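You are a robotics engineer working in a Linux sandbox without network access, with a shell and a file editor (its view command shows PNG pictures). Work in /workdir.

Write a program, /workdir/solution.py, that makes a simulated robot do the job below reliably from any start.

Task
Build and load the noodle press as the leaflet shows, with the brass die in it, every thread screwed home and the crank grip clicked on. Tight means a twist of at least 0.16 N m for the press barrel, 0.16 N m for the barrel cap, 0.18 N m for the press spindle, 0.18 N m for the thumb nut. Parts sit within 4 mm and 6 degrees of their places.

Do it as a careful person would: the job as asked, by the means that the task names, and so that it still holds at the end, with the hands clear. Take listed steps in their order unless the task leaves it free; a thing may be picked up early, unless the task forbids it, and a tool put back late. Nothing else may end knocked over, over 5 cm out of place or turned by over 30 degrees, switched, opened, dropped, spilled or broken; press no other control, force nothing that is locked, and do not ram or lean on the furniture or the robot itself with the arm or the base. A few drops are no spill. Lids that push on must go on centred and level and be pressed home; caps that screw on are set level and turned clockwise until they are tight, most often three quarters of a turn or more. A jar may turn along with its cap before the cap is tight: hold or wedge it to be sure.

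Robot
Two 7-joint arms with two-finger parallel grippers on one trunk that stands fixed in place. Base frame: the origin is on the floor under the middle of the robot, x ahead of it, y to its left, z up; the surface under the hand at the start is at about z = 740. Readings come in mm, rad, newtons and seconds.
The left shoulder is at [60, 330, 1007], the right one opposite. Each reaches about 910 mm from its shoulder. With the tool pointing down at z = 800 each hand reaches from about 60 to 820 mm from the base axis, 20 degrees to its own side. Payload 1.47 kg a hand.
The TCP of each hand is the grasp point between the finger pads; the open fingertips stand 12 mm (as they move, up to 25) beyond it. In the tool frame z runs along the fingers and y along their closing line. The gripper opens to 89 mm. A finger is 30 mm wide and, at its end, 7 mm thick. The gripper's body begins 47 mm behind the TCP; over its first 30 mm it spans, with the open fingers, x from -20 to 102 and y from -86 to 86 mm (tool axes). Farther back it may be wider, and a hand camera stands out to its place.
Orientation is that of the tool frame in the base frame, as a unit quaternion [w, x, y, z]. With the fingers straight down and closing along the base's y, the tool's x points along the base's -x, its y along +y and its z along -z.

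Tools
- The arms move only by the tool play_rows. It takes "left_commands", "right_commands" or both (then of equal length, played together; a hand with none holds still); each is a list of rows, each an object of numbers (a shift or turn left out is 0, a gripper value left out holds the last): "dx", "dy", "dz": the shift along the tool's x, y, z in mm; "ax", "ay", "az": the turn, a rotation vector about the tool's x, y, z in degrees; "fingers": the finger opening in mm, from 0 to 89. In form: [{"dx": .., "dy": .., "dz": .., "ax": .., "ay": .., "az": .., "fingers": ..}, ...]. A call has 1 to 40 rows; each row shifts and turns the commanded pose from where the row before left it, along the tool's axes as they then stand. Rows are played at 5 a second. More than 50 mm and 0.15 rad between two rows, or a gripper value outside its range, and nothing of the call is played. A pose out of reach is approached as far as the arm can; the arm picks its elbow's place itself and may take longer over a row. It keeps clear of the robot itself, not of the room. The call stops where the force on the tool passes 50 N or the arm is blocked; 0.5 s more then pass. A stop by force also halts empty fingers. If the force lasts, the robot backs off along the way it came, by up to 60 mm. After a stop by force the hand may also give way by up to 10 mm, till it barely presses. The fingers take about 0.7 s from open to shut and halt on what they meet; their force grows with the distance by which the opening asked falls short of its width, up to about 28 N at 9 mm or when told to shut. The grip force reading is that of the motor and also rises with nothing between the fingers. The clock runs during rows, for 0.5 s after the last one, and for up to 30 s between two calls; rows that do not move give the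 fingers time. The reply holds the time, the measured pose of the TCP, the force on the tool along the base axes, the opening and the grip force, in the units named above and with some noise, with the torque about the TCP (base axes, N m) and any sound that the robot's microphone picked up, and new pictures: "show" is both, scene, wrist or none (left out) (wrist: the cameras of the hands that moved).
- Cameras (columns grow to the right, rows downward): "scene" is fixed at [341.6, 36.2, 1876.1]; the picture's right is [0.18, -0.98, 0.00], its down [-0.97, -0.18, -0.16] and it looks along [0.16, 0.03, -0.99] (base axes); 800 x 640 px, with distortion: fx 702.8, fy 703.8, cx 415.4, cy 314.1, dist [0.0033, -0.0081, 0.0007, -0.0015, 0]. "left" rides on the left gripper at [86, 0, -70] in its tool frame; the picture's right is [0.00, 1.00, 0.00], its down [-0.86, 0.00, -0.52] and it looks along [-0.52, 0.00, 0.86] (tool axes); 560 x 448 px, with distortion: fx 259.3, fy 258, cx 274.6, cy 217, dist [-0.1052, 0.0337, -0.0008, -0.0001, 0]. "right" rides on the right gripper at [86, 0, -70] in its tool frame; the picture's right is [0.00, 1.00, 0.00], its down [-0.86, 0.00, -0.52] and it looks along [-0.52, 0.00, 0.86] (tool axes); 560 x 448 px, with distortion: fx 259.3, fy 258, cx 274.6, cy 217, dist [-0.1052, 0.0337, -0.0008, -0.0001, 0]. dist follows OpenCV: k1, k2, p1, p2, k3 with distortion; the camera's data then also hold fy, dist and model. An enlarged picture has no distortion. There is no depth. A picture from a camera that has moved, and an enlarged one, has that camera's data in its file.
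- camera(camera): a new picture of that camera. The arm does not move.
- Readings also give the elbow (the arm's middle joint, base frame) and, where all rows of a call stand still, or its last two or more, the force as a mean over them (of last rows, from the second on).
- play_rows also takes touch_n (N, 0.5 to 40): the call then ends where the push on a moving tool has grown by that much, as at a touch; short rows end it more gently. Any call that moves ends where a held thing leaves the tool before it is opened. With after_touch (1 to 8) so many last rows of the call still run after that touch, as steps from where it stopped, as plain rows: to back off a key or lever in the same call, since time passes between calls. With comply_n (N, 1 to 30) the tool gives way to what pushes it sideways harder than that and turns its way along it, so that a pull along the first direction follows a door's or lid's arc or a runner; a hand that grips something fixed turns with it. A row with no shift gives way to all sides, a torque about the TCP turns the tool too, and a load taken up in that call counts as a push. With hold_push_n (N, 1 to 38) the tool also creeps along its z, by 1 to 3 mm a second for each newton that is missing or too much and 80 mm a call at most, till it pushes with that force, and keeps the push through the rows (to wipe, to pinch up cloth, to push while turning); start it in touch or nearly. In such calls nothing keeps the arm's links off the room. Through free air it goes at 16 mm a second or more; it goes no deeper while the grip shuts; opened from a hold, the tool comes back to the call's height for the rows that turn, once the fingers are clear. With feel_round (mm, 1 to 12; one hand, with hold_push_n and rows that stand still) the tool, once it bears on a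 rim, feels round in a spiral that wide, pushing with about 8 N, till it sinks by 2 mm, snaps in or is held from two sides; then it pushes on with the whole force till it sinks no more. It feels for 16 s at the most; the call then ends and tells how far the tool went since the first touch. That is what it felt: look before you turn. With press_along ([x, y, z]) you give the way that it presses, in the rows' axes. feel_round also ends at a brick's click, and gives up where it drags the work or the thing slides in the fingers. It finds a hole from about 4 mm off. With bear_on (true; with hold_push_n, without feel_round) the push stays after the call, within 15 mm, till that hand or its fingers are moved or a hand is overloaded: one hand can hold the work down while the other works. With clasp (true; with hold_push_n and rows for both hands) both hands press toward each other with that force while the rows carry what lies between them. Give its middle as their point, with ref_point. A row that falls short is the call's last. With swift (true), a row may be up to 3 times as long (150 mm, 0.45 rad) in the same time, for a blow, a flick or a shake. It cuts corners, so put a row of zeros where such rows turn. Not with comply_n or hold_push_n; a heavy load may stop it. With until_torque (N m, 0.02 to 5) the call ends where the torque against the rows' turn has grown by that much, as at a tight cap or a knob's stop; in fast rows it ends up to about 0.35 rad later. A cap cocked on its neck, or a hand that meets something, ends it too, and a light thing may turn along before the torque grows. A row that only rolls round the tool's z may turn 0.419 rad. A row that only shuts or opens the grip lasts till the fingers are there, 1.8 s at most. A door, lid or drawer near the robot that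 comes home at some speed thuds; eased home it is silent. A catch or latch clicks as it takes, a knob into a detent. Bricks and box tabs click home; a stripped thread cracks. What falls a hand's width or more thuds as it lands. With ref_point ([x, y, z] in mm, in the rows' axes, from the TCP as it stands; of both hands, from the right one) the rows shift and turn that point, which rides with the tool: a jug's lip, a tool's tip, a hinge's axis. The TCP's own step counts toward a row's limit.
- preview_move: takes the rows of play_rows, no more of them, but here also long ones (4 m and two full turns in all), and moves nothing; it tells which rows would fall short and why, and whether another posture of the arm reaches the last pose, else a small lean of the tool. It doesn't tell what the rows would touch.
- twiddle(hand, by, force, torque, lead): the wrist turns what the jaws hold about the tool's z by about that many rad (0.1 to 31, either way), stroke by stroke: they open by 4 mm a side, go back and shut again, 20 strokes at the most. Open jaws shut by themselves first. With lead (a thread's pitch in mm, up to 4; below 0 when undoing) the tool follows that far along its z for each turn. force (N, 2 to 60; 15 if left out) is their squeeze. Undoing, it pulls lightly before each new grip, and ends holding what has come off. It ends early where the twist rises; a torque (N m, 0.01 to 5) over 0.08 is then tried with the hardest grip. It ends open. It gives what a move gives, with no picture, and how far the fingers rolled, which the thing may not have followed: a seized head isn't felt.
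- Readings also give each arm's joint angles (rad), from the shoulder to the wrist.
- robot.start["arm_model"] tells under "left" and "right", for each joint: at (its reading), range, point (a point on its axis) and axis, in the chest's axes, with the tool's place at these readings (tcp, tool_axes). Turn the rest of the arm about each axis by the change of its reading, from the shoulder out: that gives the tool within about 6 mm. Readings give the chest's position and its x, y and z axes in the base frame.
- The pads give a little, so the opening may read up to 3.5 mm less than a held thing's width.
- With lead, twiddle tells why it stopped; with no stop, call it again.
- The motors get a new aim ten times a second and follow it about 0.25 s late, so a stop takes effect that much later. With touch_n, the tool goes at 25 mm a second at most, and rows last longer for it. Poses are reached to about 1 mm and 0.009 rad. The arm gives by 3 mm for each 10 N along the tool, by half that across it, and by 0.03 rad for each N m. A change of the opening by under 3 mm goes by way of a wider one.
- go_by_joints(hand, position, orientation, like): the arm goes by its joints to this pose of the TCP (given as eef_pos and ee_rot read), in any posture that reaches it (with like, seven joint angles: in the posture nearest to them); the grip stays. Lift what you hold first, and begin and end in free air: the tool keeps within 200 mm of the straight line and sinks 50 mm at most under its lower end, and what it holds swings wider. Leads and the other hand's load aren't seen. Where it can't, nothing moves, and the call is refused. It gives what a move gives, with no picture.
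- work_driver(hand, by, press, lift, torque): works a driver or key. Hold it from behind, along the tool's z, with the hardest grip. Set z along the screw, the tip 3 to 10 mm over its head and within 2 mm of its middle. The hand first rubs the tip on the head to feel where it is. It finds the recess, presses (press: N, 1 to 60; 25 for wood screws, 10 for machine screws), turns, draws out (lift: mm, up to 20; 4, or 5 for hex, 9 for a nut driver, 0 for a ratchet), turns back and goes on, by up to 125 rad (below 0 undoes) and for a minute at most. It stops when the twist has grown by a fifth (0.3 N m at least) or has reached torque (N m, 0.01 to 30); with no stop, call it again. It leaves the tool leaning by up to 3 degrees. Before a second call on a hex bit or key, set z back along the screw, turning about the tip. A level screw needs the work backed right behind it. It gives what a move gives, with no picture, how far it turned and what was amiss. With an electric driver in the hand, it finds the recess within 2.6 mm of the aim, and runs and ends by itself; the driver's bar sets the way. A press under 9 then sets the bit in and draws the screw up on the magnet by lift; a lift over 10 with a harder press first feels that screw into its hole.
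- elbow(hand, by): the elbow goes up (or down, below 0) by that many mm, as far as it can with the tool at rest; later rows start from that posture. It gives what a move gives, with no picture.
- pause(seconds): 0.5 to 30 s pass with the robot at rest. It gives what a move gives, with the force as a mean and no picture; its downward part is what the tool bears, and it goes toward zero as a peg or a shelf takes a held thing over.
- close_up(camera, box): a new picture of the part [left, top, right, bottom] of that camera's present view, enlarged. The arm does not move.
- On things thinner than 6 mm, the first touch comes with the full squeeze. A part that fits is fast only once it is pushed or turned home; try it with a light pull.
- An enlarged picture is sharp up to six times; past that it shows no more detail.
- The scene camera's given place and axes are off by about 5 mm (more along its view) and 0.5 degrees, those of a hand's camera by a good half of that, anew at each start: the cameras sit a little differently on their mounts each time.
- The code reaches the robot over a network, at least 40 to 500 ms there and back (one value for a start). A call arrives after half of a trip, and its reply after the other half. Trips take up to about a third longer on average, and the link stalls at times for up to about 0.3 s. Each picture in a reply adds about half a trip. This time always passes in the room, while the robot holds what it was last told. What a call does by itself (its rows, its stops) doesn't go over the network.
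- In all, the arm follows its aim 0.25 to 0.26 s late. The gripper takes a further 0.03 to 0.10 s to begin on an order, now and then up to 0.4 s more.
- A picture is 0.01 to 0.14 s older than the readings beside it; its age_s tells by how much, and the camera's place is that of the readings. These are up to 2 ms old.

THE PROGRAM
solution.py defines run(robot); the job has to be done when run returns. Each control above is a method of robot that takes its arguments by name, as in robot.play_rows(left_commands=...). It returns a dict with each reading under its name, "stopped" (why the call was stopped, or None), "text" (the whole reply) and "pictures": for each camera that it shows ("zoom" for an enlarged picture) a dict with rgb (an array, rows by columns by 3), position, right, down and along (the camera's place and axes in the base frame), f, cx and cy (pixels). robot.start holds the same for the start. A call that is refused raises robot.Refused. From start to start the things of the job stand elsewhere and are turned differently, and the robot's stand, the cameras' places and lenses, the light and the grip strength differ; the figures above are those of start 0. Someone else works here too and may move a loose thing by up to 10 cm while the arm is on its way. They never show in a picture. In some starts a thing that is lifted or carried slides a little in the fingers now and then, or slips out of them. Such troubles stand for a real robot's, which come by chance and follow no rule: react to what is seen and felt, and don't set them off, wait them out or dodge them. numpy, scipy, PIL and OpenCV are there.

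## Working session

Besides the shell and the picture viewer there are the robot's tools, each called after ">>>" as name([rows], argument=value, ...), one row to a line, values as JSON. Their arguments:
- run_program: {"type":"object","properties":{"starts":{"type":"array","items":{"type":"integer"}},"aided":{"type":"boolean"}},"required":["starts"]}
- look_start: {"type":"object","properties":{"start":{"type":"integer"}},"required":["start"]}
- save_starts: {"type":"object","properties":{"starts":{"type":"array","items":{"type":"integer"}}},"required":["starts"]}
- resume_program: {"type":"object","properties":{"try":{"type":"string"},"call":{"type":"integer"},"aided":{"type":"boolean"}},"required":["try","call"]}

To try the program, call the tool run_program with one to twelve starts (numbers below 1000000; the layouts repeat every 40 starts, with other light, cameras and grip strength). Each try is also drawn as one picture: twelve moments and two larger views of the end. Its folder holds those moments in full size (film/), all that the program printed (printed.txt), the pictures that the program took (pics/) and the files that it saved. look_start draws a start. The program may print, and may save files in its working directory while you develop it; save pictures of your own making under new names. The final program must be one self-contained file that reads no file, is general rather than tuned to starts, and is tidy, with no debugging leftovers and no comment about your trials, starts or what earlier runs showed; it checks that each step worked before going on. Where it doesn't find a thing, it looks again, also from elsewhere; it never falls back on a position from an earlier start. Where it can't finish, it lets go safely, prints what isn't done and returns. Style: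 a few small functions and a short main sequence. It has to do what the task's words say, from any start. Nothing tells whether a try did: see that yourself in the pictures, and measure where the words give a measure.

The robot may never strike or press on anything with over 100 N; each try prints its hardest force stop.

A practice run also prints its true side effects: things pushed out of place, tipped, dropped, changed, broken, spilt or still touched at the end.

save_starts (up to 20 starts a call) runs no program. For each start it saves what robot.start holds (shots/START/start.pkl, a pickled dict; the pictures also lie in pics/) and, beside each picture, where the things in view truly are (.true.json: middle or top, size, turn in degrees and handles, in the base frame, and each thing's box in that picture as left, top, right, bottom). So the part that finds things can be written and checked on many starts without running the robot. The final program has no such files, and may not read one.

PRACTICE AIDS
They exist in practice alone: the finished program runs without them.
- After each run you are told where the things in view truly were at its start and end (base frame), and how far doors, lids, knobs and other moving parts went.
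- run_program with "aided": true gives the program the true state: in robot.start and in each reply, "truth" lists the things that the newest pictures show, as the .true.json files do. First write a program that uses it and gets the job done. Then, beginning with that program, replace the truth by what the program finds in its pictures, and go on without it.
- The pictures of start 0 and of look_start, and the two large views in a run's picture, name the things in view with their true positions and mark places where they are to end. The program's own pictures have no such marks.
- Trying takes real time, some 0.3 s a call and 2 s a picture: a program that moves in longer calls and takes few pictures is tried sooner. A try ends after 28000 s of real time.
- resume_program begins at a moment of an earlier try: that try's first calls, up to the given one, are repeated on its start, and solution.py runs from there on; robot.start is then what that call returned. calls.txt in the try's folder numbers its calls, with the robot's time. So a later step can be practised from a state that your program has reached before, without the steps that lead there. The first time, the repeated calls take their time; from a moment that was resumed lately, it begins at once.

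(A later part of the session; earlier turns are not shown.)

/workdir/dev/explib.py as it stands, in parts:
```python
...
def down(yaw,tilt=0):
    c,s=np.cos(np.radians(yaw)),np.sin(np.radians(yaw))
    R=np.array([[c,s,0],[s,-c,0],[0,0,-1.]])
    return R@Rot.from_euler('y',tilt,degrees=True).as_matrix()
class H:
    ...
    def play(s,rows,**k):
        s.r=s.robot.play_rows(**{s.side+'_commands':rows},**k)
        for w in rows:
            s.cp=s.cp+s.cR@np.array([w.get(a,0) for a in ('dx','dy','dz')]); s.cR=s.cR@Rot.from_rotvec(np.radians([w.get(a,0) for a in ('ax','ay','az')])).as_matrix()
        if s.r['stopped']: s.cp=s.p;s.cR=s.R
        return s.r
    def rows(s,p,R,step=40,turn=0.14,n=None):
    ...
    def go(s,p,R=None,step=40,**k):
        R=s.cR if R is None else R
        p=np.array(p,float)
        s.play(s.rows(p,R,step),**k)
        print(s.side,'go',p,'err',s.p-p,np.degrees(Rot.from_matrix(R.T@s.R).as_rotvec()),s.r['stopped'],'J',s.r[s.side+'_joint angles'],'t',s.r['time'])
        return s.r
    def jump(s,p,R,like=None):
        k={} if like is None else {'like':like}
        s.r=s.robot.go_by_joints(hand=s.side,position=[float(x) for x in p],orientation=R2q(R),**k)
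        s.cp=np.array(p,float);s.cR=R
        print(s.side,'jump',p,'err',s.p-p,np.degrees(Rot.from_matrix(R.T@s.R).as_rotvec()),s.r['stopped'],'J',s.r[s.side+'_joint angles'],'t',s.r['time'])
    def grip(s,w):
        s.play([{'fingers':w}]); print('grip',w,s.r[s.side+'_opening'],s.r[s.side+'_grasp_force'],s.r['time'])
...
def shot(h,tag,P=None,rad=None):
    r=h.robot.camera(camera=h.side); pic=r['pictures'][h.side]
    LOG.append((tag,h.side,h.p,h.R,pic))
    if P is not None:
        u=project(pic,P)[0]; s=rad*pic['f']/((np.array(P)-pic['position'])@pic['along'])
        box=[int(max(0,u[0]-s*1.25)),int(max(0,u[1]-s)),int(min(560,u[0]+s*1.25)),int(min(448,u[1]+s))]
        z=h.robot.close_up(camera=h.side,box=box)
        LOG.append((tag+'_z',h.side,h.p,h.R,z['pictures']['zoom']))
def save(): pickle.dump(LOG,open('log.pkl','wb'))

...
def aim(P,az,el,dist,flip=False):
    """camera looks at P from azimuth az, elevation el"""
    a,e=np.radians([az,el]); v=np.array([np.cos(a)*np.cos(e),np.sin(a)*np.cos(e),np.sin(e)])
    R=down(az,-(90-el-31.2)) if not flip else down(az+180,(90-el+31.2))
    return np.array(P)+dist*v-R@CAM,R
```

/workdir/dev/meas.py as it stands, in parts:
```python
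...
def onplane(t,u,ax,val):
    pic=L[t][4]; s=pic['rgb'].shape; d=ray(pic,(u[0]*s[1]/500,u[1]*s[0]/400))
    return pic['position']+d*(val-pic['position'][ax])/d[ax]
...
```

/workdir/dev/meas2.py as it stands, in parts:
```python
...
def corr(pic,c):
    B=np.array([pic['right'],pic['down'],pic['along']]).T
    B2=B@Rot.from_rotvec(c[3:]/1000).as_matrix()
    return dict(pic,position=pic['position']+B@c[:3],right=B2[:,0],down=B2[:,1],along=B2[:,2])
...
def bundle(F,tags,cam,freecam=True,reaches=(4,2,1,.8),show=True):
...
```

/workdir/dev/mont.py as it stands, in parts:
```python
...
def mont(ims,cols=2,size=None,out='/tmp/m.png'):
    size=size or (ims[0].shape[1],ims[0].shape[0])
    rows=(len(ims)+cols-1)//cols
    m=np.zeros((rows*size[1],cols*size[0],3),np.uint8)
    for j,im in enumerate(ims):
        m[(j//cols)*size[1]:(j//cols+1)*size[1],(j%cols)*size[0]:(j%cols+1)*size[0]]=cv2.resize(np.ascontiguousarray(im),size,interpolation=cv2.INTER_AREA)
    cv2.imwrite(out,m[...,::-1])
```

View /tmp/m.png

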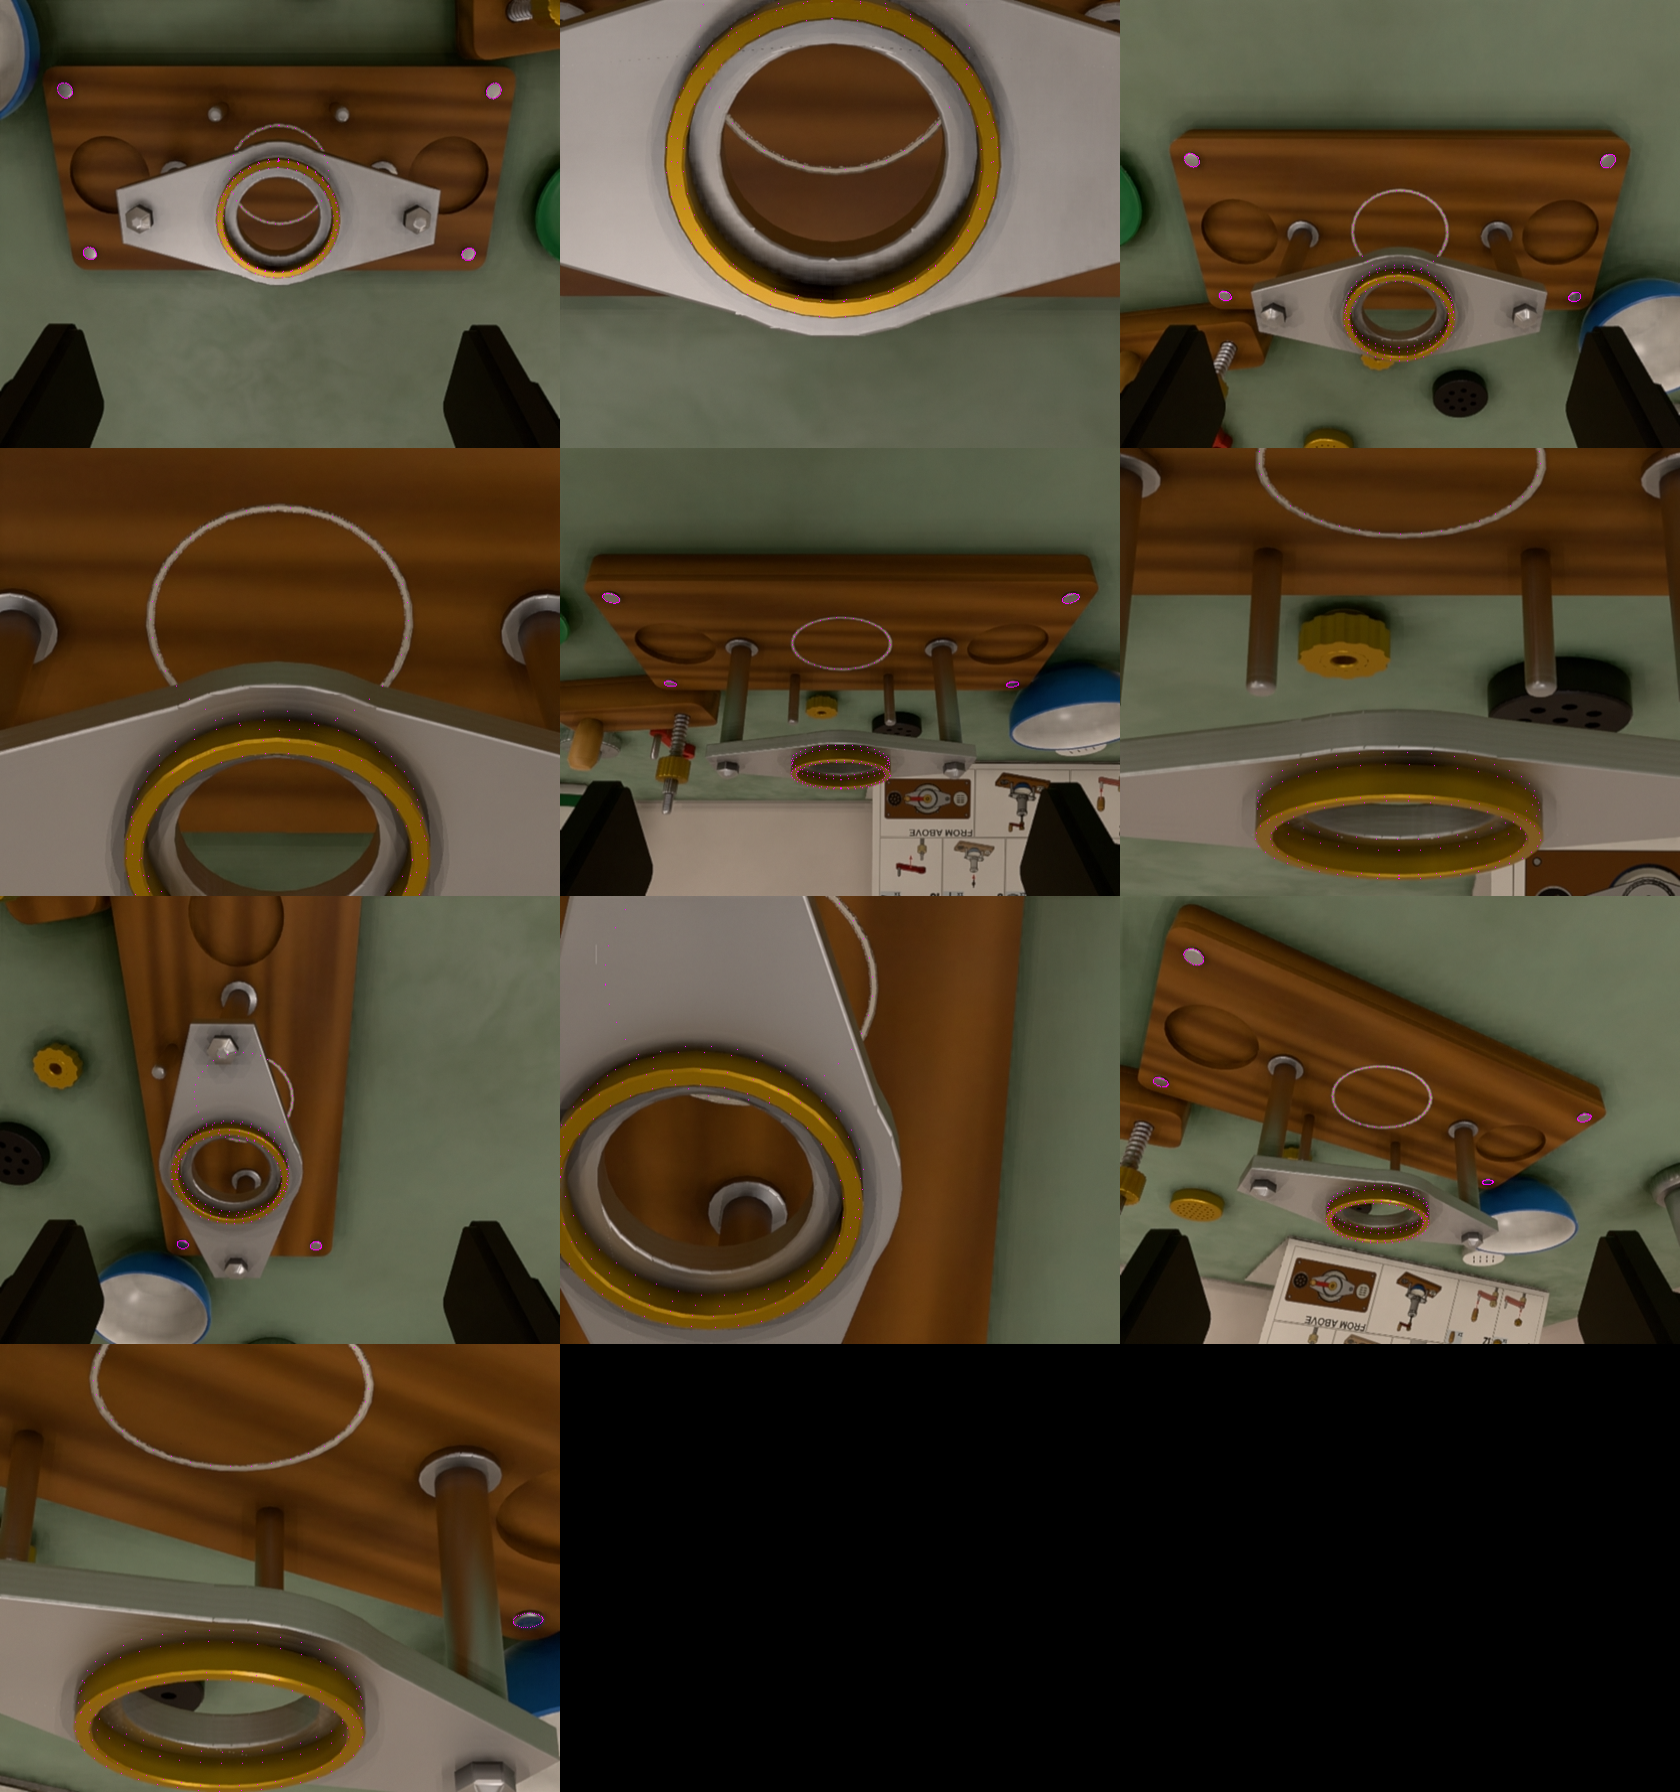

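```bash
cd /workdir/dev; cat > e1.py <<'E'
def fine(h,p,R):
    p=np.array(p,float)
    for i in range(5):
        e=p-h.p; w=Rot.from_matrix(h.R.T@R).as_rotvec()
        print('   fine',i,e,np.degrees(w),'cmd-off',h.cp-p,h.r['time'])
        if np.linalg.norm(e)<.25: break
        h.play(h.rows(h.cp+e,h.cR@Rot.from_rotvec(w).as_matrix(),n=1)+[{}])
def touch(h,p,yaw,tag):
    h.go(np.array(p)+[0,0,30],down(yaw))
    h.go(p,down(yaw)); fine(h,p,down(yaw))
    r=h.play([{'dz':.6}]*30,touch_n=3)
    print('TOUCH',tag,h.p-[0,0,24.5],r['stopped'],r[h.side+'_ft_force'])
    h.play([{'dz':-20}]*2)
def run(robot):
    L,Rr=H(robot,'left'),H(robot,'right')
    L.jump([330,500,1100],down(0))
    S=np.array([515.8,0,800])
    for h,sg in ((Rr,1),(L,-1)):
        for yaw,z in ((0,900),(0,1080),(90,900),(170,900),(170,1000),(-90,900),(-90,980)):
            R=down(yaw*sg)
            p=np.array([*(S[:2]+R[:2,0]*((z+70-810)*.35-86)),z])
            try: h.jump(p,R)
            except robot.Refused as e: print('refused',p); continue
            shot(h,f'{h.side}stand{yaw}_{z}',S,150)
            shot(h,f'{h.side}ring{yaw}_{z}',[516,0,854],40)
        if h is Rr:
            h.jump([450,-100,930],down(0))
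            h.grip(0)
            touch(h,[516,-29,890],0,'ring')
            touch(h,[516,-48,885],0,'bridge')
            h.go([466,-100,930])
            touch(h,[466,-100,795],0,'board')
            h.go([466,-122,930])
            touch(h,[516,-122,790],90,'well')
            h.go([516,-122,930])
            h.grip(89)
            for n,P,rad in (('spindle',[616,-139,820],45),('grip',[629,-223,790],30),('crank',[743,-190,755],50),('piston',[624,-348,755],30),('dough',[492,-326,770],45),('cap',[745,-282,755],35),('nut',[643,-19,748],20)):
                az=np.degrees(np.arctan2(P[1]+330,P[0]-60))
                for k,(a,el,d) in enumerate(((0,88,240),(190,42,260),(120,55,220))):
                    p,R=aim(P,az+a,el,d)
                    if k==0: p,R=aim(P,az,el,d)
                    p[2]=max(p[2],895)
                    try: h.jump(p,R)
                    except robot.Refused as e: print(n,k,'refused'); continue
                    shot(h,f'{n}{k}',P,rad)
            h.jump([330,-500,1100],down(0))
    for n,P,rad in (('barrel',[497,322,800],65),('bowl',[602,195,765],60),('coarse',[698,56,750],32)):
        for k,(a,el,d) in enumerate(((0,80,230),(170,30,280),(-100,40,260))):
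            p,R=aim(P,a,el,d); p[2]=max(p[2],895)
            try: L.jump(p,R)
            except robot.Refused as e: print(n,k,'refused'); continue
            shot(L,f'{n}{k}',P,rad)
    save()
E
cat explib.py e1.py > ../solution.py
```

```text
(no output)
```

>>> run_program(starts=[7], aided=true)

```text
start 7: the program ran to its end; ended at 224 s after 202 calls; force stops 0; side effects: none; picture: runs/005_start7/film.png
truly, at the start (base frame, mm): catch bowl middle [602.0, 195.0, 763.0], turned 3.0 degrees; fine die middle [783.0, -75.0, 747.0], turned -128.0 degrees; slotted die middle [744.0, 265.0, 747.0], turned 37.0 degrees; coarse die middle [698.0, 56.0, 747.0], turned 171.0 degrees; rice dough middle [492.0, -326.0, 769.0], turned -157.0 degrees; press piston middle [624.0, -348.0, 755.0], turned 65.0 degrees; press crank middle [743.0, -190.0, 759.0], turned -174.0 degrees; press barrel middle [497.0, 322.0, 792.0], turned -131.0 degrees; barrel cap middle [745.0, -282.0, 754.0], turned -83.0 degrees; press spindle middle [616.0, -139.0, 799.0], turned -81.0 degrees; thumb nut middle [643.0, -19.0, 747.0], turned -117.0 degrees; crank grip middle [629.0, -223.0, 791.0], turned -81.0 degrees
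truly, at the end (base frame, mm): catch bowl middle [602.0, 195.0, 763.0], turned 3.0 degrees; fine die middle [783.0, -75.0, 747.0], turned -128.0 degrees; slotted die middle [744.0, 265.0, 747.0], turned 37.0 degrees; coarse die middle [698.0, 56.0, 747.0], turned 171.0 degrees; rice dough middle [492.0, -326.0, 769.0], turned -157.0 degrees; press piston middle [624.0, -348.0, 755.0], turned 65.0 degrees; press crank middle [743.0, -190.0, 759.0], turned -174.0 degrees; barrel cap middle [745.0, -282.0, 754.0], turned -83.0 degrees; press spindle middle [619.0, -137.0, 800.0], turned -82.0 degrees; thumb nut middle [643.0, -19.0, 747.0], turned -117.0 degrees; crank grip middle [629.0, -223.0, 791.0], turned -81.0 degrees; spindle rack middle [623.0, -183.0, 761.0], turned -81.0 degrees; dough saucer middle [490.0, -230.0, 747.0], turned -90.0 degrees; leaflet middle [922.0, 247.0, 873.0], turned -91.0 degrees
] [ 0.05  0.04 -0.15] None J [1.541, 0.611, -1.234, 1.988, 0.927, 0.826, 2.313] t 169.4
right jump [612.67  -0.1  895.  ] err [0.03 0.4  0.2 ] [-0.24  0.05  0.02] None J [0.972, 0.719, -0.602, 1.354, 0.36, 1.148, -2.231] t 175.5
right jump [330, -500, 1100] err [-0.7  0.  -0.2] [0.11 0.23 0.  ] None J [-0.183, -0.56, -0.269, 2.15, -0.14, 1.532, -0.408] t 178.9
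left jump [485.8   0.  900. ] err [-0.3 -0.4 -0.8] [ 0.23 -0.23  0.23] None J [0.698, 0.297, -0.042, 1.862, 0.014, 0.988, 0.648] t 181.0
left jump [ 548.8    0.  1080. ] err [0.8 0.1 0. ] [-0.11 -0.11  0.11] None J [0.625, 0.438, -0.049, 1.136, 0.023, 1.569, 0.579] t 183.0
left jump [515.8  30.  900. ] err [-0.1 -0.1  0.6] [ 0.32  0.   -0.08] None J [-0.028, 0.391, 0.693, 1.831, -0.293, 1.018, -0.787] t 185.8
left jump [545.34   5.21 900.  ] err [-0.04 -0.41  0.4 ] [-0.1  -0.12  0.02] None J [-0.094, 0.611, 0.873, 1.627, -0.506, 1.145, -2.061] t 188.5
left jump [ 510.88   -0.87 1000.  ] err [-0.08  0.17 -0.1 ] [ 0.    0.   -0.21] None J [0.056, 0.354, 0.698, 1.578, -0.234, 1.293, -2.176] t 190.0
left jump [515.8 -30.  900. ] err [ 0.1 -0.4 -0.1] [ 0.24  0.08 -0.  ] None J [1.367, 0.609, -0.887, 1.639, 0.51, 1.145, 1.922] t 195.8
left jump [515.8  -2.  980. ] err [-0.8 -0.1  0.1] [ 0.16 -0.    0.08] None J [1.321, 0.431, -0.855, 1.595, 0.339, 1.272, 1.979] t 197.3
left jump [482.07 322.   930.14] err [ 0.03  0.2  -0.14] [-0.09  0.12 -0.13] None J [0.728, -0.431, -0.726, 2.602, -0.55, 0.553, 0.424] t 200.3
left jump [365.62 345.17 920.09] err [-0.32  0.63 -0.59] [-0.08  0.09 -0.03] None J [-0.707, -1.1, 0.658, 2.998, 1.07, 0.899, 2.128] t 203.2
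left jump [480.47 228.25 928.57] err [-0.17 -0.05 -0.57] [-0.08  0.1   0.04] None J [0.351, -0.028, 0.037, 2.199, -0.365, 1.072, -1.168] t 207.8
left jump [587.07 195.   895.14] err [-0.17  0.4   0.16] [-0.25  0.    0.07] None J [0.967, 0.178, -0.702, 2.231, 0.033, 0.419, 0.264] t 210.5
left jump [470.62 218.17 895.  ] err [-0.02 -0.07  0.5 ] [ 0.05 -0.03  0.05] None J [0.911, -0.328, -0.75, 2.704, -0.878, 0.26, -2.381] t 214.4
left jump [585.47 101.25 895.  ] err [-0.17 -0.85  0.  ] [ 0.14 -0.16  0.01] None J [0.981, 0.56, -0.574, 1.597, -0.026, 1.154, -1.267] t 216.8
left jump [683.07  56.   895.  ] err [ 0.63 -0.1   0.1 ] [0.09 0.12 0.13] None J [1.056, 0.717, -0.773, 1.58, 0.468, 0.707, 0.188] t 219.4
left jump [566.62  79.17 895.  ] err [-0.12  0.23  0.  ] [-0.14 -0.24 -0.13] None J [0.248, 0.178, 0.208, 2.227, -0.606, 0.3, -2.327] t 223.2
coarse 2 refused
```

```bash
cd /workdir; grep -v jump runs/005_start7/printed.txt | cut -c1-170
```

```text
grip 0 0.0 22.5 29.1
right go [516. -29. 920.] err [-0.9  0.9  1. ] [-0.11  0.23 -0.11] None J [0.677, 0.293, -0.101, 1.805, 0.03, 1.044, 0.565] t 30.4
right go [516. -29. 890.] err [-1.2  2.3  2.4] [0.   0.34 0.  ] None J [0.677, 0.325, -0.096, 1.847, 0.033, 0.967, 0.565] t 31.2
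   fine 0 [ 1.2 -2.3 -2.4] [ 0.   -0.34  0.  ] cmd-off [0. 0. 0.] 31.2
   fine 1 [-0.2  0.7  1.7] [0.   0.46 0.  ] cmd-off [ 1.2 -2.3 -2.4] 32.2
   fine 2 [-0.5  0.3  0.4] [ 0.11 -0.34  0.  ] cmd-off [ 1.  -1.6 -0.7] 33.2
   fine 3 [-0.3  0.6  0.1] [-0.34  0.    0.  ] cmd-off [ 0.5 -1.3 -0.3] 34.2
   fine 4 [ 0.5 -0.1  0.2] [0.46 0.11 0.11] cmd-off [ 0.2 -0.7 -0.2] 35.2
TOUCH ring [516.8 -29.9 852. ] stopped in row 28 (right hand): the force on the tool changed by as much as was asked; the commanded pose now lies on the row's line, as fa
right go [516. -48. 915.] err [-0.4  0.9  0. ] [0.   0.23 0.34] None J [0.649, 0.267, -0.101, 1.861, 0.028, 1.014, 0.541] t 44.0
right go [516. -48. 885.] err [0.1 0.3 0. ] [-0.11  0.23  0.34] None J [0.646, 0.305, -0.098, 1.897, 0.031, 0.939, 0.539] t 44.9
   fine 0 [-0.1 -0.3  0. ] [ 0.11 -0.23 -0.34] cmd-off [0. 0. 0.] 44.9
   fine 1 [ 0.  -0.6 -0.3] [0.   0.23 0.23] cmd-off [-0.1 -0.3  0. ] 45.9
   fine 2 [-0.8  0.4 -0.3] [0.   0.23 0.23] cmd-off [-0.1 -0.9 -0.3] 46.9
   fine 3 [ 0.2 -0.5  0.8] [-0.34 -0.11 -0.34] cmd-off [-0.9 -0.5 -0.6] 47.9
   fine 4 [ 0.2  0.8 -0.2] [ 0.46 -0.11  0.23] cmd-off [-0.7 -1.   0.2] 48.8
TOUCH bridge [516.  -48.3 845.1] stopped in row 28 (right hand): the force on the tool changed by as much as was asked; the commanded pose now lies on the row's line, as 
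right go [ 466. -100.  930.] err [-0.8  0.6 -0.3] [-0.11 -0.23 -0.11] None J [0.62, 0.028, -0.105, 2.119, 0.007, 0.995, 0.515] t 58.7
right go [ 466. -100.  825.] err [1.  0.4 0.1] [ 0.11 -0.11  0.11] None J [0.606, 0.206, -0.091, 2.234, 0.033, 0.703, 0.492] t 60.6
right go [ 466. -100.  795.] err [-0.8 -0.8  0.5] [ 0.11 -0.11  0.23] None J [0.6, 0.267, -0.086, 2.257, 0.044, 0.621, 0.485] t 61.4
   fine 0 [ 0.8  0.8 -0.5] [-0.11  0.11 -0.23] cmd-off [0. 0. 0.] 61.4
   fine 1 [-0.5 -0.2  0.5] [ 0.34 -0.23  0.34] cmd-off [ 0.8  0.8 -0.5] 62.4
   fine 2 [0.2 0.3 0.1] [-0.11  0.11 -0.11] cmd-off [0.3 0.6 0. ] 63.6
   fine 3 [ 0.8 -0.8 -0.1] [-0.11  0.11  0.34] cmd-off [0.5 0.9 0.1] 64.6
   fine 4 [-0.4 -0.1 -0.1] [-0.11  0.11 -0.23] cmd-off [1.3 0.1 0. ] 65.5
TOUCH board [466.3 -99.8 761.2] stopped in row 17 (right hand): the force on the tool changed by as much as was asked; the commanded pose now lies on the row's line, as f
right go [ 466. -122.  930.] err [ 0.5  0.4 -0.9] [0. 0. 0.] None J [0.578, -0.002, -0.101, 2.157, -0.007, 0.984, 0.485] t 72.7
right go [ 516. -122.  820.] err [-0.1  0.  -0.1] [ 0.24  0.08 -0.16] None J [0.417, 0.311, 0.01, 2.098, 0.0, 0.737, -1.147] t 75.8
right go [ 516. -122.  790.] err [1.5 0.6 0.4] [ 0.24  0.08 -0.08] None J [0.414, 0.375, 0.014, 2.105, -0.002, 0.665, -1.145] t 76.5
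   fine 0 [-1.5 -0.6 -0.4] [-0.24 -0.08  0.08] cmd-off [0. 0. 0.] 76.5
   fine 1 [ 0.9  0.  -0.5] [-0.24 -0.08  0.08] cmd-off [-1.5 -0.6 -0.4] 77.5
   fine 2 [ 0.1  0.3 -0.1] [ 0.41 -0.08  0.16] cmd-off [-0.6 -0.6 -0.9] 78.5
   fine 3 [ 0.5 -0.6 -0.4] [0.   0.32 0.16] cmd-off [-0.5 -0.3 -1. ] 79.5
   fine 4 [0.  1.  1.5] [ 0.08 -0.24 -0.4 ] cmd-off [ 0.  -0.9 -1.4] 80.5
TOUCH well [ 516.  -121.6  761.9] stopped in row 11 (right hand): the force on the tool changed by as much as was asked; the commanded pose now lies on the row's line, as
right go [ 516. -122.  930.] err [-0.5  1.   1.1] [-0.08 -0.08 -0.08] None J [0.4, 0.14, 0.031, 1.976, -0.002, 1.028, -1.141] t 86.3
grip 89 88.8 0.2 87.7
coarse 2 refused
```

```bash
cd /workdir/dev; cat > meas3.py <<'E'
from meas2 import *
L.update({l[0]:l for l in pickle.load(open('../runs/005_start7/log.pkl','rb'))})
A=np.array
Y=(.5,.5,-1);NY=(-.5,-.5,1)
if __name__=='__main__':
  for side in ('right','left'):
    F={'s1':(A([571,138,763,4.5]),(0,0,1),''),'s2':(A([571,-138,763,4.5]),(0,0,1),''),'s3':(A([458,138,763,4.5]),(0,0,1),''),'s4':(A([458,-138,763,4.5]),(0,0,1),''),
    'white':(A([515,0,761,34.]),(0,0,1),'ridge'),'ro':(A([515,0,852,30.]),Y,'far'),'rob':(A([515,0,845,30.]),Y,'near'),'ri':(A([515,0,852,27.]),NY,'near')}
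    tags=[t for t in L if t.endswith('_z') and (t.startswith(side) or side=='right' and t[:4] in('stan','ring'))]
    cam=bundle(F,tags,np.zeros(6),reaches=(5,3,1.5,.8,.8),show=False)
    np.save(f'cam7{side}.npy',cam)
    F={'w1':(A([515,118,761,28.]),None,''),'w2':(A([515,-118,761,28.]),None,''),'hole':(A([515,0,845,22.]),None,''),'foot1':(A([515,68,763,11.]),(0,0,1),''),'foot2':(A([515,-68,763,11.]),(0,0,1),'')}
    bundle(F,tags,cam,False,show=False)
E
python3 meas3.py
```

```text
cam [ 1.87 -2.96  0.98  2.41 -2.   -1.01] med res 0.16852129402894572
s1 [570.94 135.79 762.9    4.67]
s2 [ 570.53 -135.88  762.75    4.63]
s3 [459.15 136.25 762.6    4.69]
s4 [ 458.72 -135.69  762.7     4.64]
white [515.08   0.28 761.33  33.87]
ro [515.04   0.32 853.15  29.95]
rob [514.81   0.24 846.72  29.85]
ri [515.01   0.27 852.99  26.82]
cam [ 1.87 -2.96  0.98  2.41 -2.   -1.01] med res 0.18614263929769898
w1 [515.24 115.19 761.12  26.99]
w2 [ 514.91 -114.64  761.01   27.05]
hole [514.91   0.22 846.64  20.88]
foot1 [515.03  69.15 764.44  11.06]
foot2 [514.81 -68.62 764.43  11.01]
cam [  0.64  13.38 -16.75  -1.75  -1.74   6.43] med res 0.1554885505453377
s1 [571.9  134.8  785.71   4.73]
s2 [ 570.14 -136.48  785.88    4.61]
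s3 [460.24 135.69 785.47   4.7 ]
s4 [ 458.45 -135.76  785.77    4.67]
white [515.45  -0.38 784.21  33.82]
ro [515.3   -0.37 875.63  30.07]
rob [515.38  -0.37 875.16  30.09]
ri [515.37  -0.41 874.97  26.61]
cam [  0.64  13.38 -16.75  -1.75  -1.74   6.43] med res 0.571477080707572
w1 [515.93 115.09 773.69  27.81]
w2 [ 515.91 -110.86  780.32   28.8 ]
hole [515.05  -0.28 857.19  22.78]
foot1 [518.27  66.95 761.65  11.31]
foot2 [513.76 -69.53 775.35   8.4 ]
```

```bash
cd /workdir/dev; cat > meas4.py <<'E'
from meas3 import *
cam=np.load('cam7right.npy')
def tg(n): return [t for t in L if t.endswith('_z') and t.startswith(n)]
R3=(2,1.2,.7,.5)
def go(n,F,tags=None,cam=cam):
    print('==',n); bundle({k:(A(v[0],float),v[1],v[2]) for k,v in F.items()},tags or tg(n),cam,False,R3,show=False)
go('piston',{'stem':([624,-348,771,7.5],None,''),'disc':([624,-348,751,23.5],None,'far'),'foot':([624,-348,740,23.5],(1,-1,0),'near')})
go('dough',{'top':([492,-326,798,19.5],None,''),'sh':([492,-326,795,22.5],None,'far')})
go('cap',{'boss':([745,-282,768,11],None,''),'hole':([745,-282,768,6.5],None,''),'top':([745,-282,757,29.5],None,'')})
go('nut',{'hole':([643,-19,754.5,4.5],None,''),'top':([643,-19,754,14.5],None,'far')})
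go('grip',{'top':([629,-223,812,8],None,'')})
mont([L[t][4]['rgb'] for t in tg('spindle')+tg('crank')+tg('cap')+tg('barrel')[2:]],4,(500,400))
print(tg('spindle')+tg('crank')+tg('cap')+tg('barrel')[2:])
E
python3 meas4.py
```

```text
== piston
cam [ 1.87 -2.96  0.98  2.41 -2.   -1.01] med res 0.10979546894031547
stem [ 623.52 -347.46  772.15    7.96]
disc [ 623.92 -347.39  752.69   23.45]
foot [ 624.14 -347.35  742.45   22.99]
== dough
cam [ 1.87 -2.96  0.98  2.41 -2.   -1.01] med res 0.07849758465863449
top [ 492.43 -325.76  799.59   18.93]
sh [ 492.27 -325.58  796.91   22.17]
== cap
cam [ 1.87 -2.96  0.98  2.41 -2.   -1.01] med res 0.07390317028882307
boss [ 744.73 -281.27  769.59   11.97]
hole [ 744.38 -281.3   768.91    6.35]
top [ 744.5  -281.31  757.87   29.94]
== nut
cam [ 1.87 -2.96  0.98  2.41 -2.   -1.01] med res 0.12423701581373388
hole [642.96 -18.88 756.28   4.16]
top [642.95 -18.89 756.48  14.98]
== grip
cam [ 1.87 -2.96  0.98  2.41 -2.   -1.01] med res 0.09700525601316924
top [ 628.63 -222.37  813.75    8.08]
['spindle_a_z', 'spindle_b_z', 'spindle0_z', 'spindle1_z', 'spindle2_z', 'crank_b_z', 'crank0_z', 'crank1_z', 'crank2_z', 'cap_b_z', 'cap0_z', 'cap1_z', 'cap2_z', 'barrel0_z', 'barrel1_z', 'barrel2_z']
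```

View /tmp/m.png

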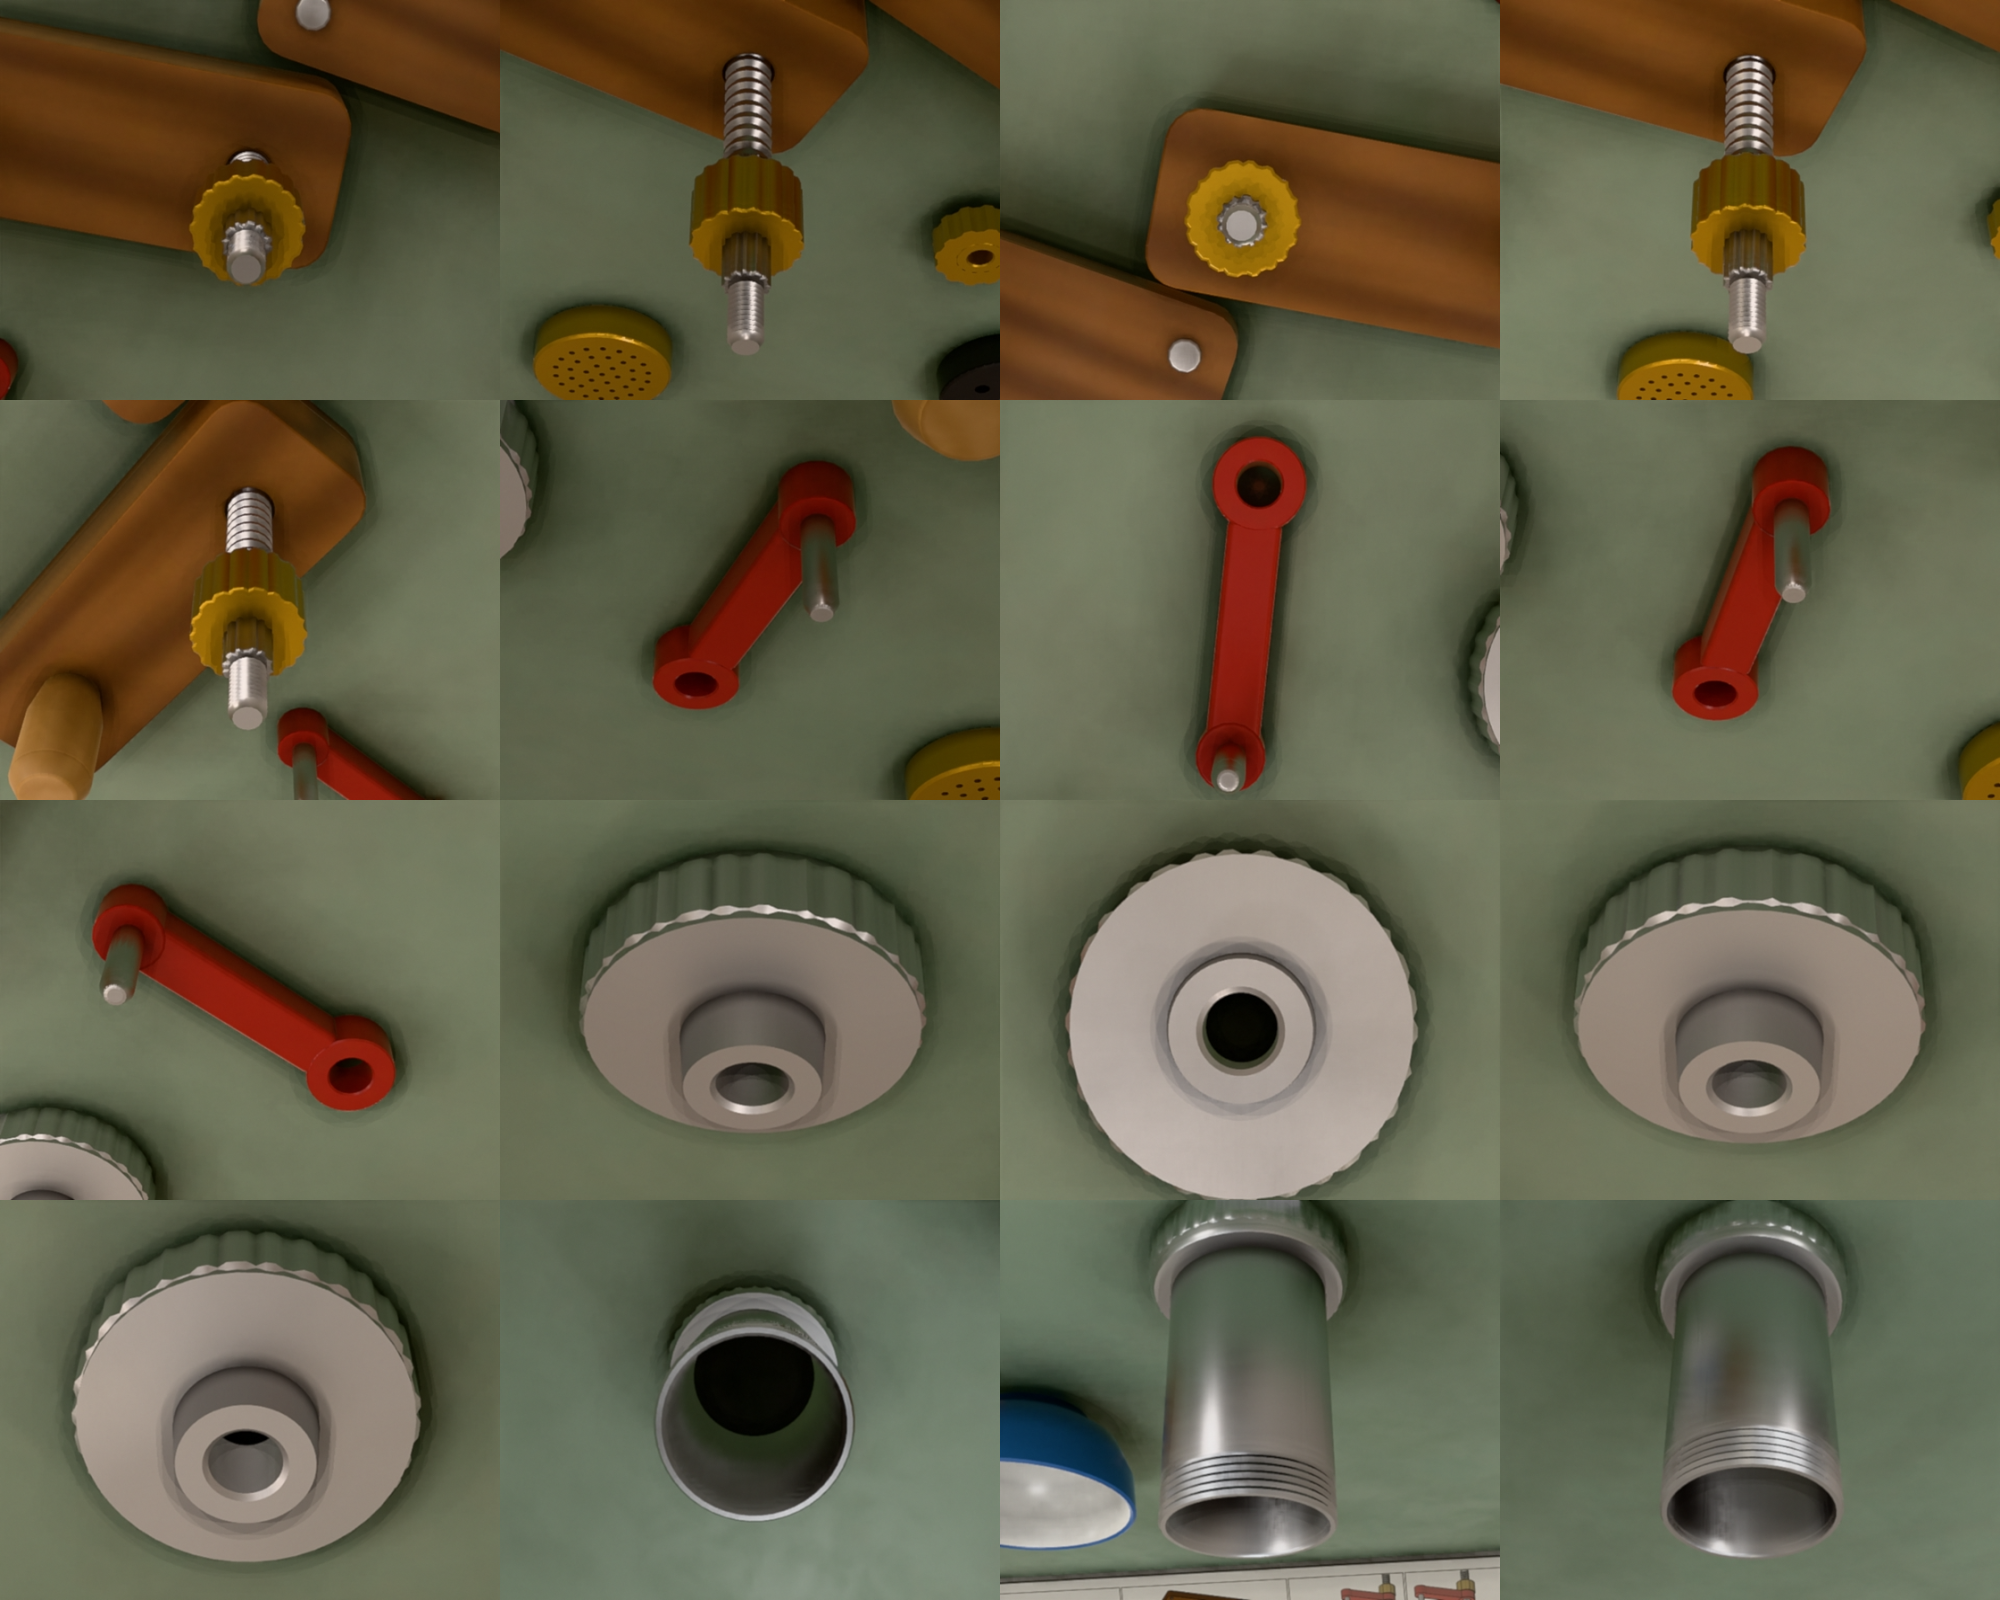

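```bash
cd /workdir/dev; cat > meas5.py <<'E'
from meas3 import *
cam=np.load('cam7right.npy')+np.array([0,.72,-1.2,0,0,0])
def tg(n): return [t for t in L if t.endswith('_z') and t.startswith(n)]
R3=(2,1.2,.7,.5)
def go(n,F,tags=None,cam=cam):
    print('==',n); bundle({k:(A(v[0],float),v[1],v[2]) for k,v in F.items()},tags or tg(n),cam,False,R3,show=False)
def zr(t,xy,u,ue=None,cam=cam):
    pic=corr(L[t][4],cam); s=pic['rgb'].shape; d=ray(pic,(u[0]*s[1]/500,u[1]*s[0]/400))
    k=(A(xy)-pic['position'][:2])@d[:2]/(d[:2]@d[:2]); P=pic['position']+k*d
    return round(P[2],1), None if ue is None else round(ue*s[1]/500*((P-pic['position'])@pic['along'])/pic['f'],1)
go('piston',{'stem':([624,-348,771,7.5],None,''),'disc':([624,-348,751,23.5],None,'far')})
go('cap',{'boss':([745,-282,768,11],None,''),'top':([745,-282,757,29.5],None,'')})
go('spindle',{'top':([616,-139,853,3],None,''),'collar':([616,-139,826,13],Y,'far')})
print([zr('spindle1_z',[616,-139],u,r) for u,r in (((249,68),26),((249,182),55),((248,240),57),((247,276),25),((246,344),19),((249,100),23),((249,79),1),((249,91),1),((249,103),1),((249,116),1))])
go('crank',{'hub':([777,-186,752,11],None,''),'hole':([777,-186,752,5.5],None,''),'pin':([707,-194,779,2.5],None,''),'boss':([707,-194,752,9],(1,-1,0),'far')})
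print('bar',[onplane('crank0_z',u,2,751) for u in ((228,125),(281,130),(209,322),(262,327))])
print('grip',[zr('grip_b_z',[628.6,-222.6],u,r) for u,r in (((248,150),48),((248,210),62),((248,300),67),((248,335),46))])
# left camera
F={'s1':(A([571,136,761.3,4.6]),(0,0,1),''),'s2':(A([571,-136,761.3,4.6]),(0,0,1),''),'s3':(A([459,136,761.3,4.6]),(0,0,1),''),'s4':(A([459,-136,761.3,4.6]),(0,0,1),''),
    'white':(A([515,0,760,34.]),(0,0,1),'ridge'),'ro':(A([515,0,851.7,30.]),Y,'far'),'ri':(A([515,0,851.6,26.8]),NY,'near')}
cl=np.load('cam7left.npy'); cl=cl+np.array([0,-.518,.855,0,0,0])*24.2
print(cl)
bundle(F,[t for t in L if t.endswith('_z') and t.startswith('left')],cl,False,R3,show=False)
go('barrel',{'out':([497,322,845,27],None,'far'),'in':([497,322,845,24.5],None,''),'flange':([497,322,754,33],None,'near')},cam=cl)
go('bowl',{'out':([602,195,786,54],None,'far'),'in':([602,195,786,51],(0.5,0.5,-1),'near')},cam=cl)
go('coarse',{'top':([698,56,754,25.5],None,'far')},cam=cl)
go('rightstand',{'w1':([515,115,760,27],None,'near'),'w2':([515,-115,760,27],None,'near'),'wb':([515,115,755,27],None,'far')})
print('pins',tri([('stand0_70_z',(191,102)),('stand180_28_z',(294,245))]))
mont([L[t][4]['rgb'] for t in tg('bowl')[2:]+tg('coarse')[1:]+['rightring170_900_z']],3,(500,400))
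E
python3 meas5.py | grep -v ^cam
```

```text
== piston
stem [ 622.87 -347.45  773.59    7.95]
disc [ 623.74 -347.46  753.41   23.84]
== cap
boss [ 744.8  -281.36  770.55   11.99]
top [ 744.68 -281.38  758.66   30.01]
== spindle
top [ 615.96 -138.92  855.66    3.38]
collar [ 615.89 -138.35  827.85   13.11]
[(np.float64(770.2), np.float64(6.7)), (np.float64(810.1), np.float64(12.9)), (np.float64(827.7), np.float64(12.7)), (np.float64(837.9), np.float64(5.4)), (np.float64(855.7), np.float64(3.9)), (np.float64(782.2), np.float64(5.8)), (np.float64(774.4), np.float64(0.3)), (np.float64(778.8), np.float64(0.3)), (np.float64(783.2), np.float64(0.2)), (np.float64(787.9), np.float64(0.2))]
== crank
hub [ 776.75 -186.23  754.65   11.92]
hole [ 775.49 -186.49  755.58    5.77]
pin [ 706.92 -193.03  781.6     2.53]
boss [ 706.19 -193.23  755.26    8.91]
bar [array([ 760.89, -180.04,  751.  ]), array([ 762.38, -193.72,  751.  ]), array([ 710.08, -185.33,  751.  ]), array([ 711.57, -199.11,  751.  ])]
grip [(np.float64(773.9), np.float64(8.8)), (np.float64(788.2), np.float64(11.0)), (np.float64(808.0), np.float64(11.4)), (np.float64(815.2), np.float64(7.7))]
[ 0.64  0.84  3.94 -1.75 -1.74  6.43]
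s1 [571.91 134.78 761.57   4.72]
s2 [ 570.15 -136.51  761.63    4.6 ]
s3 [460.25 135.74 761.21   4.68]
s4 [ 458.39 -135.84  761.45    4.7 ]
white [515.48  -0.36 760.05  33.8 ]
ro [515.41  -0.4  851.51  30.11]
ri [515.42  -0.37 851.15  26.58]
== barrel
out [496.6  321.45 844.99  25.75]
in [497.13 320.95 845.28  24.61]
flange [497.24 321.01 757.75  32.63]
== bowl
out [601.11 194.74 786.2   52.43]
in [602.59 193.94 785.73  50.91]
== coarse
top [698.29  56.02 754.17  25.46]
== rightstand
w1 [515.24 115.16 762.49  27.05]
w2 [ 514.86 -114.64  762.47   27.09]
wb [515.25 115.36 762.19  26.96]
pins [557.38  35.81 805.75]
```

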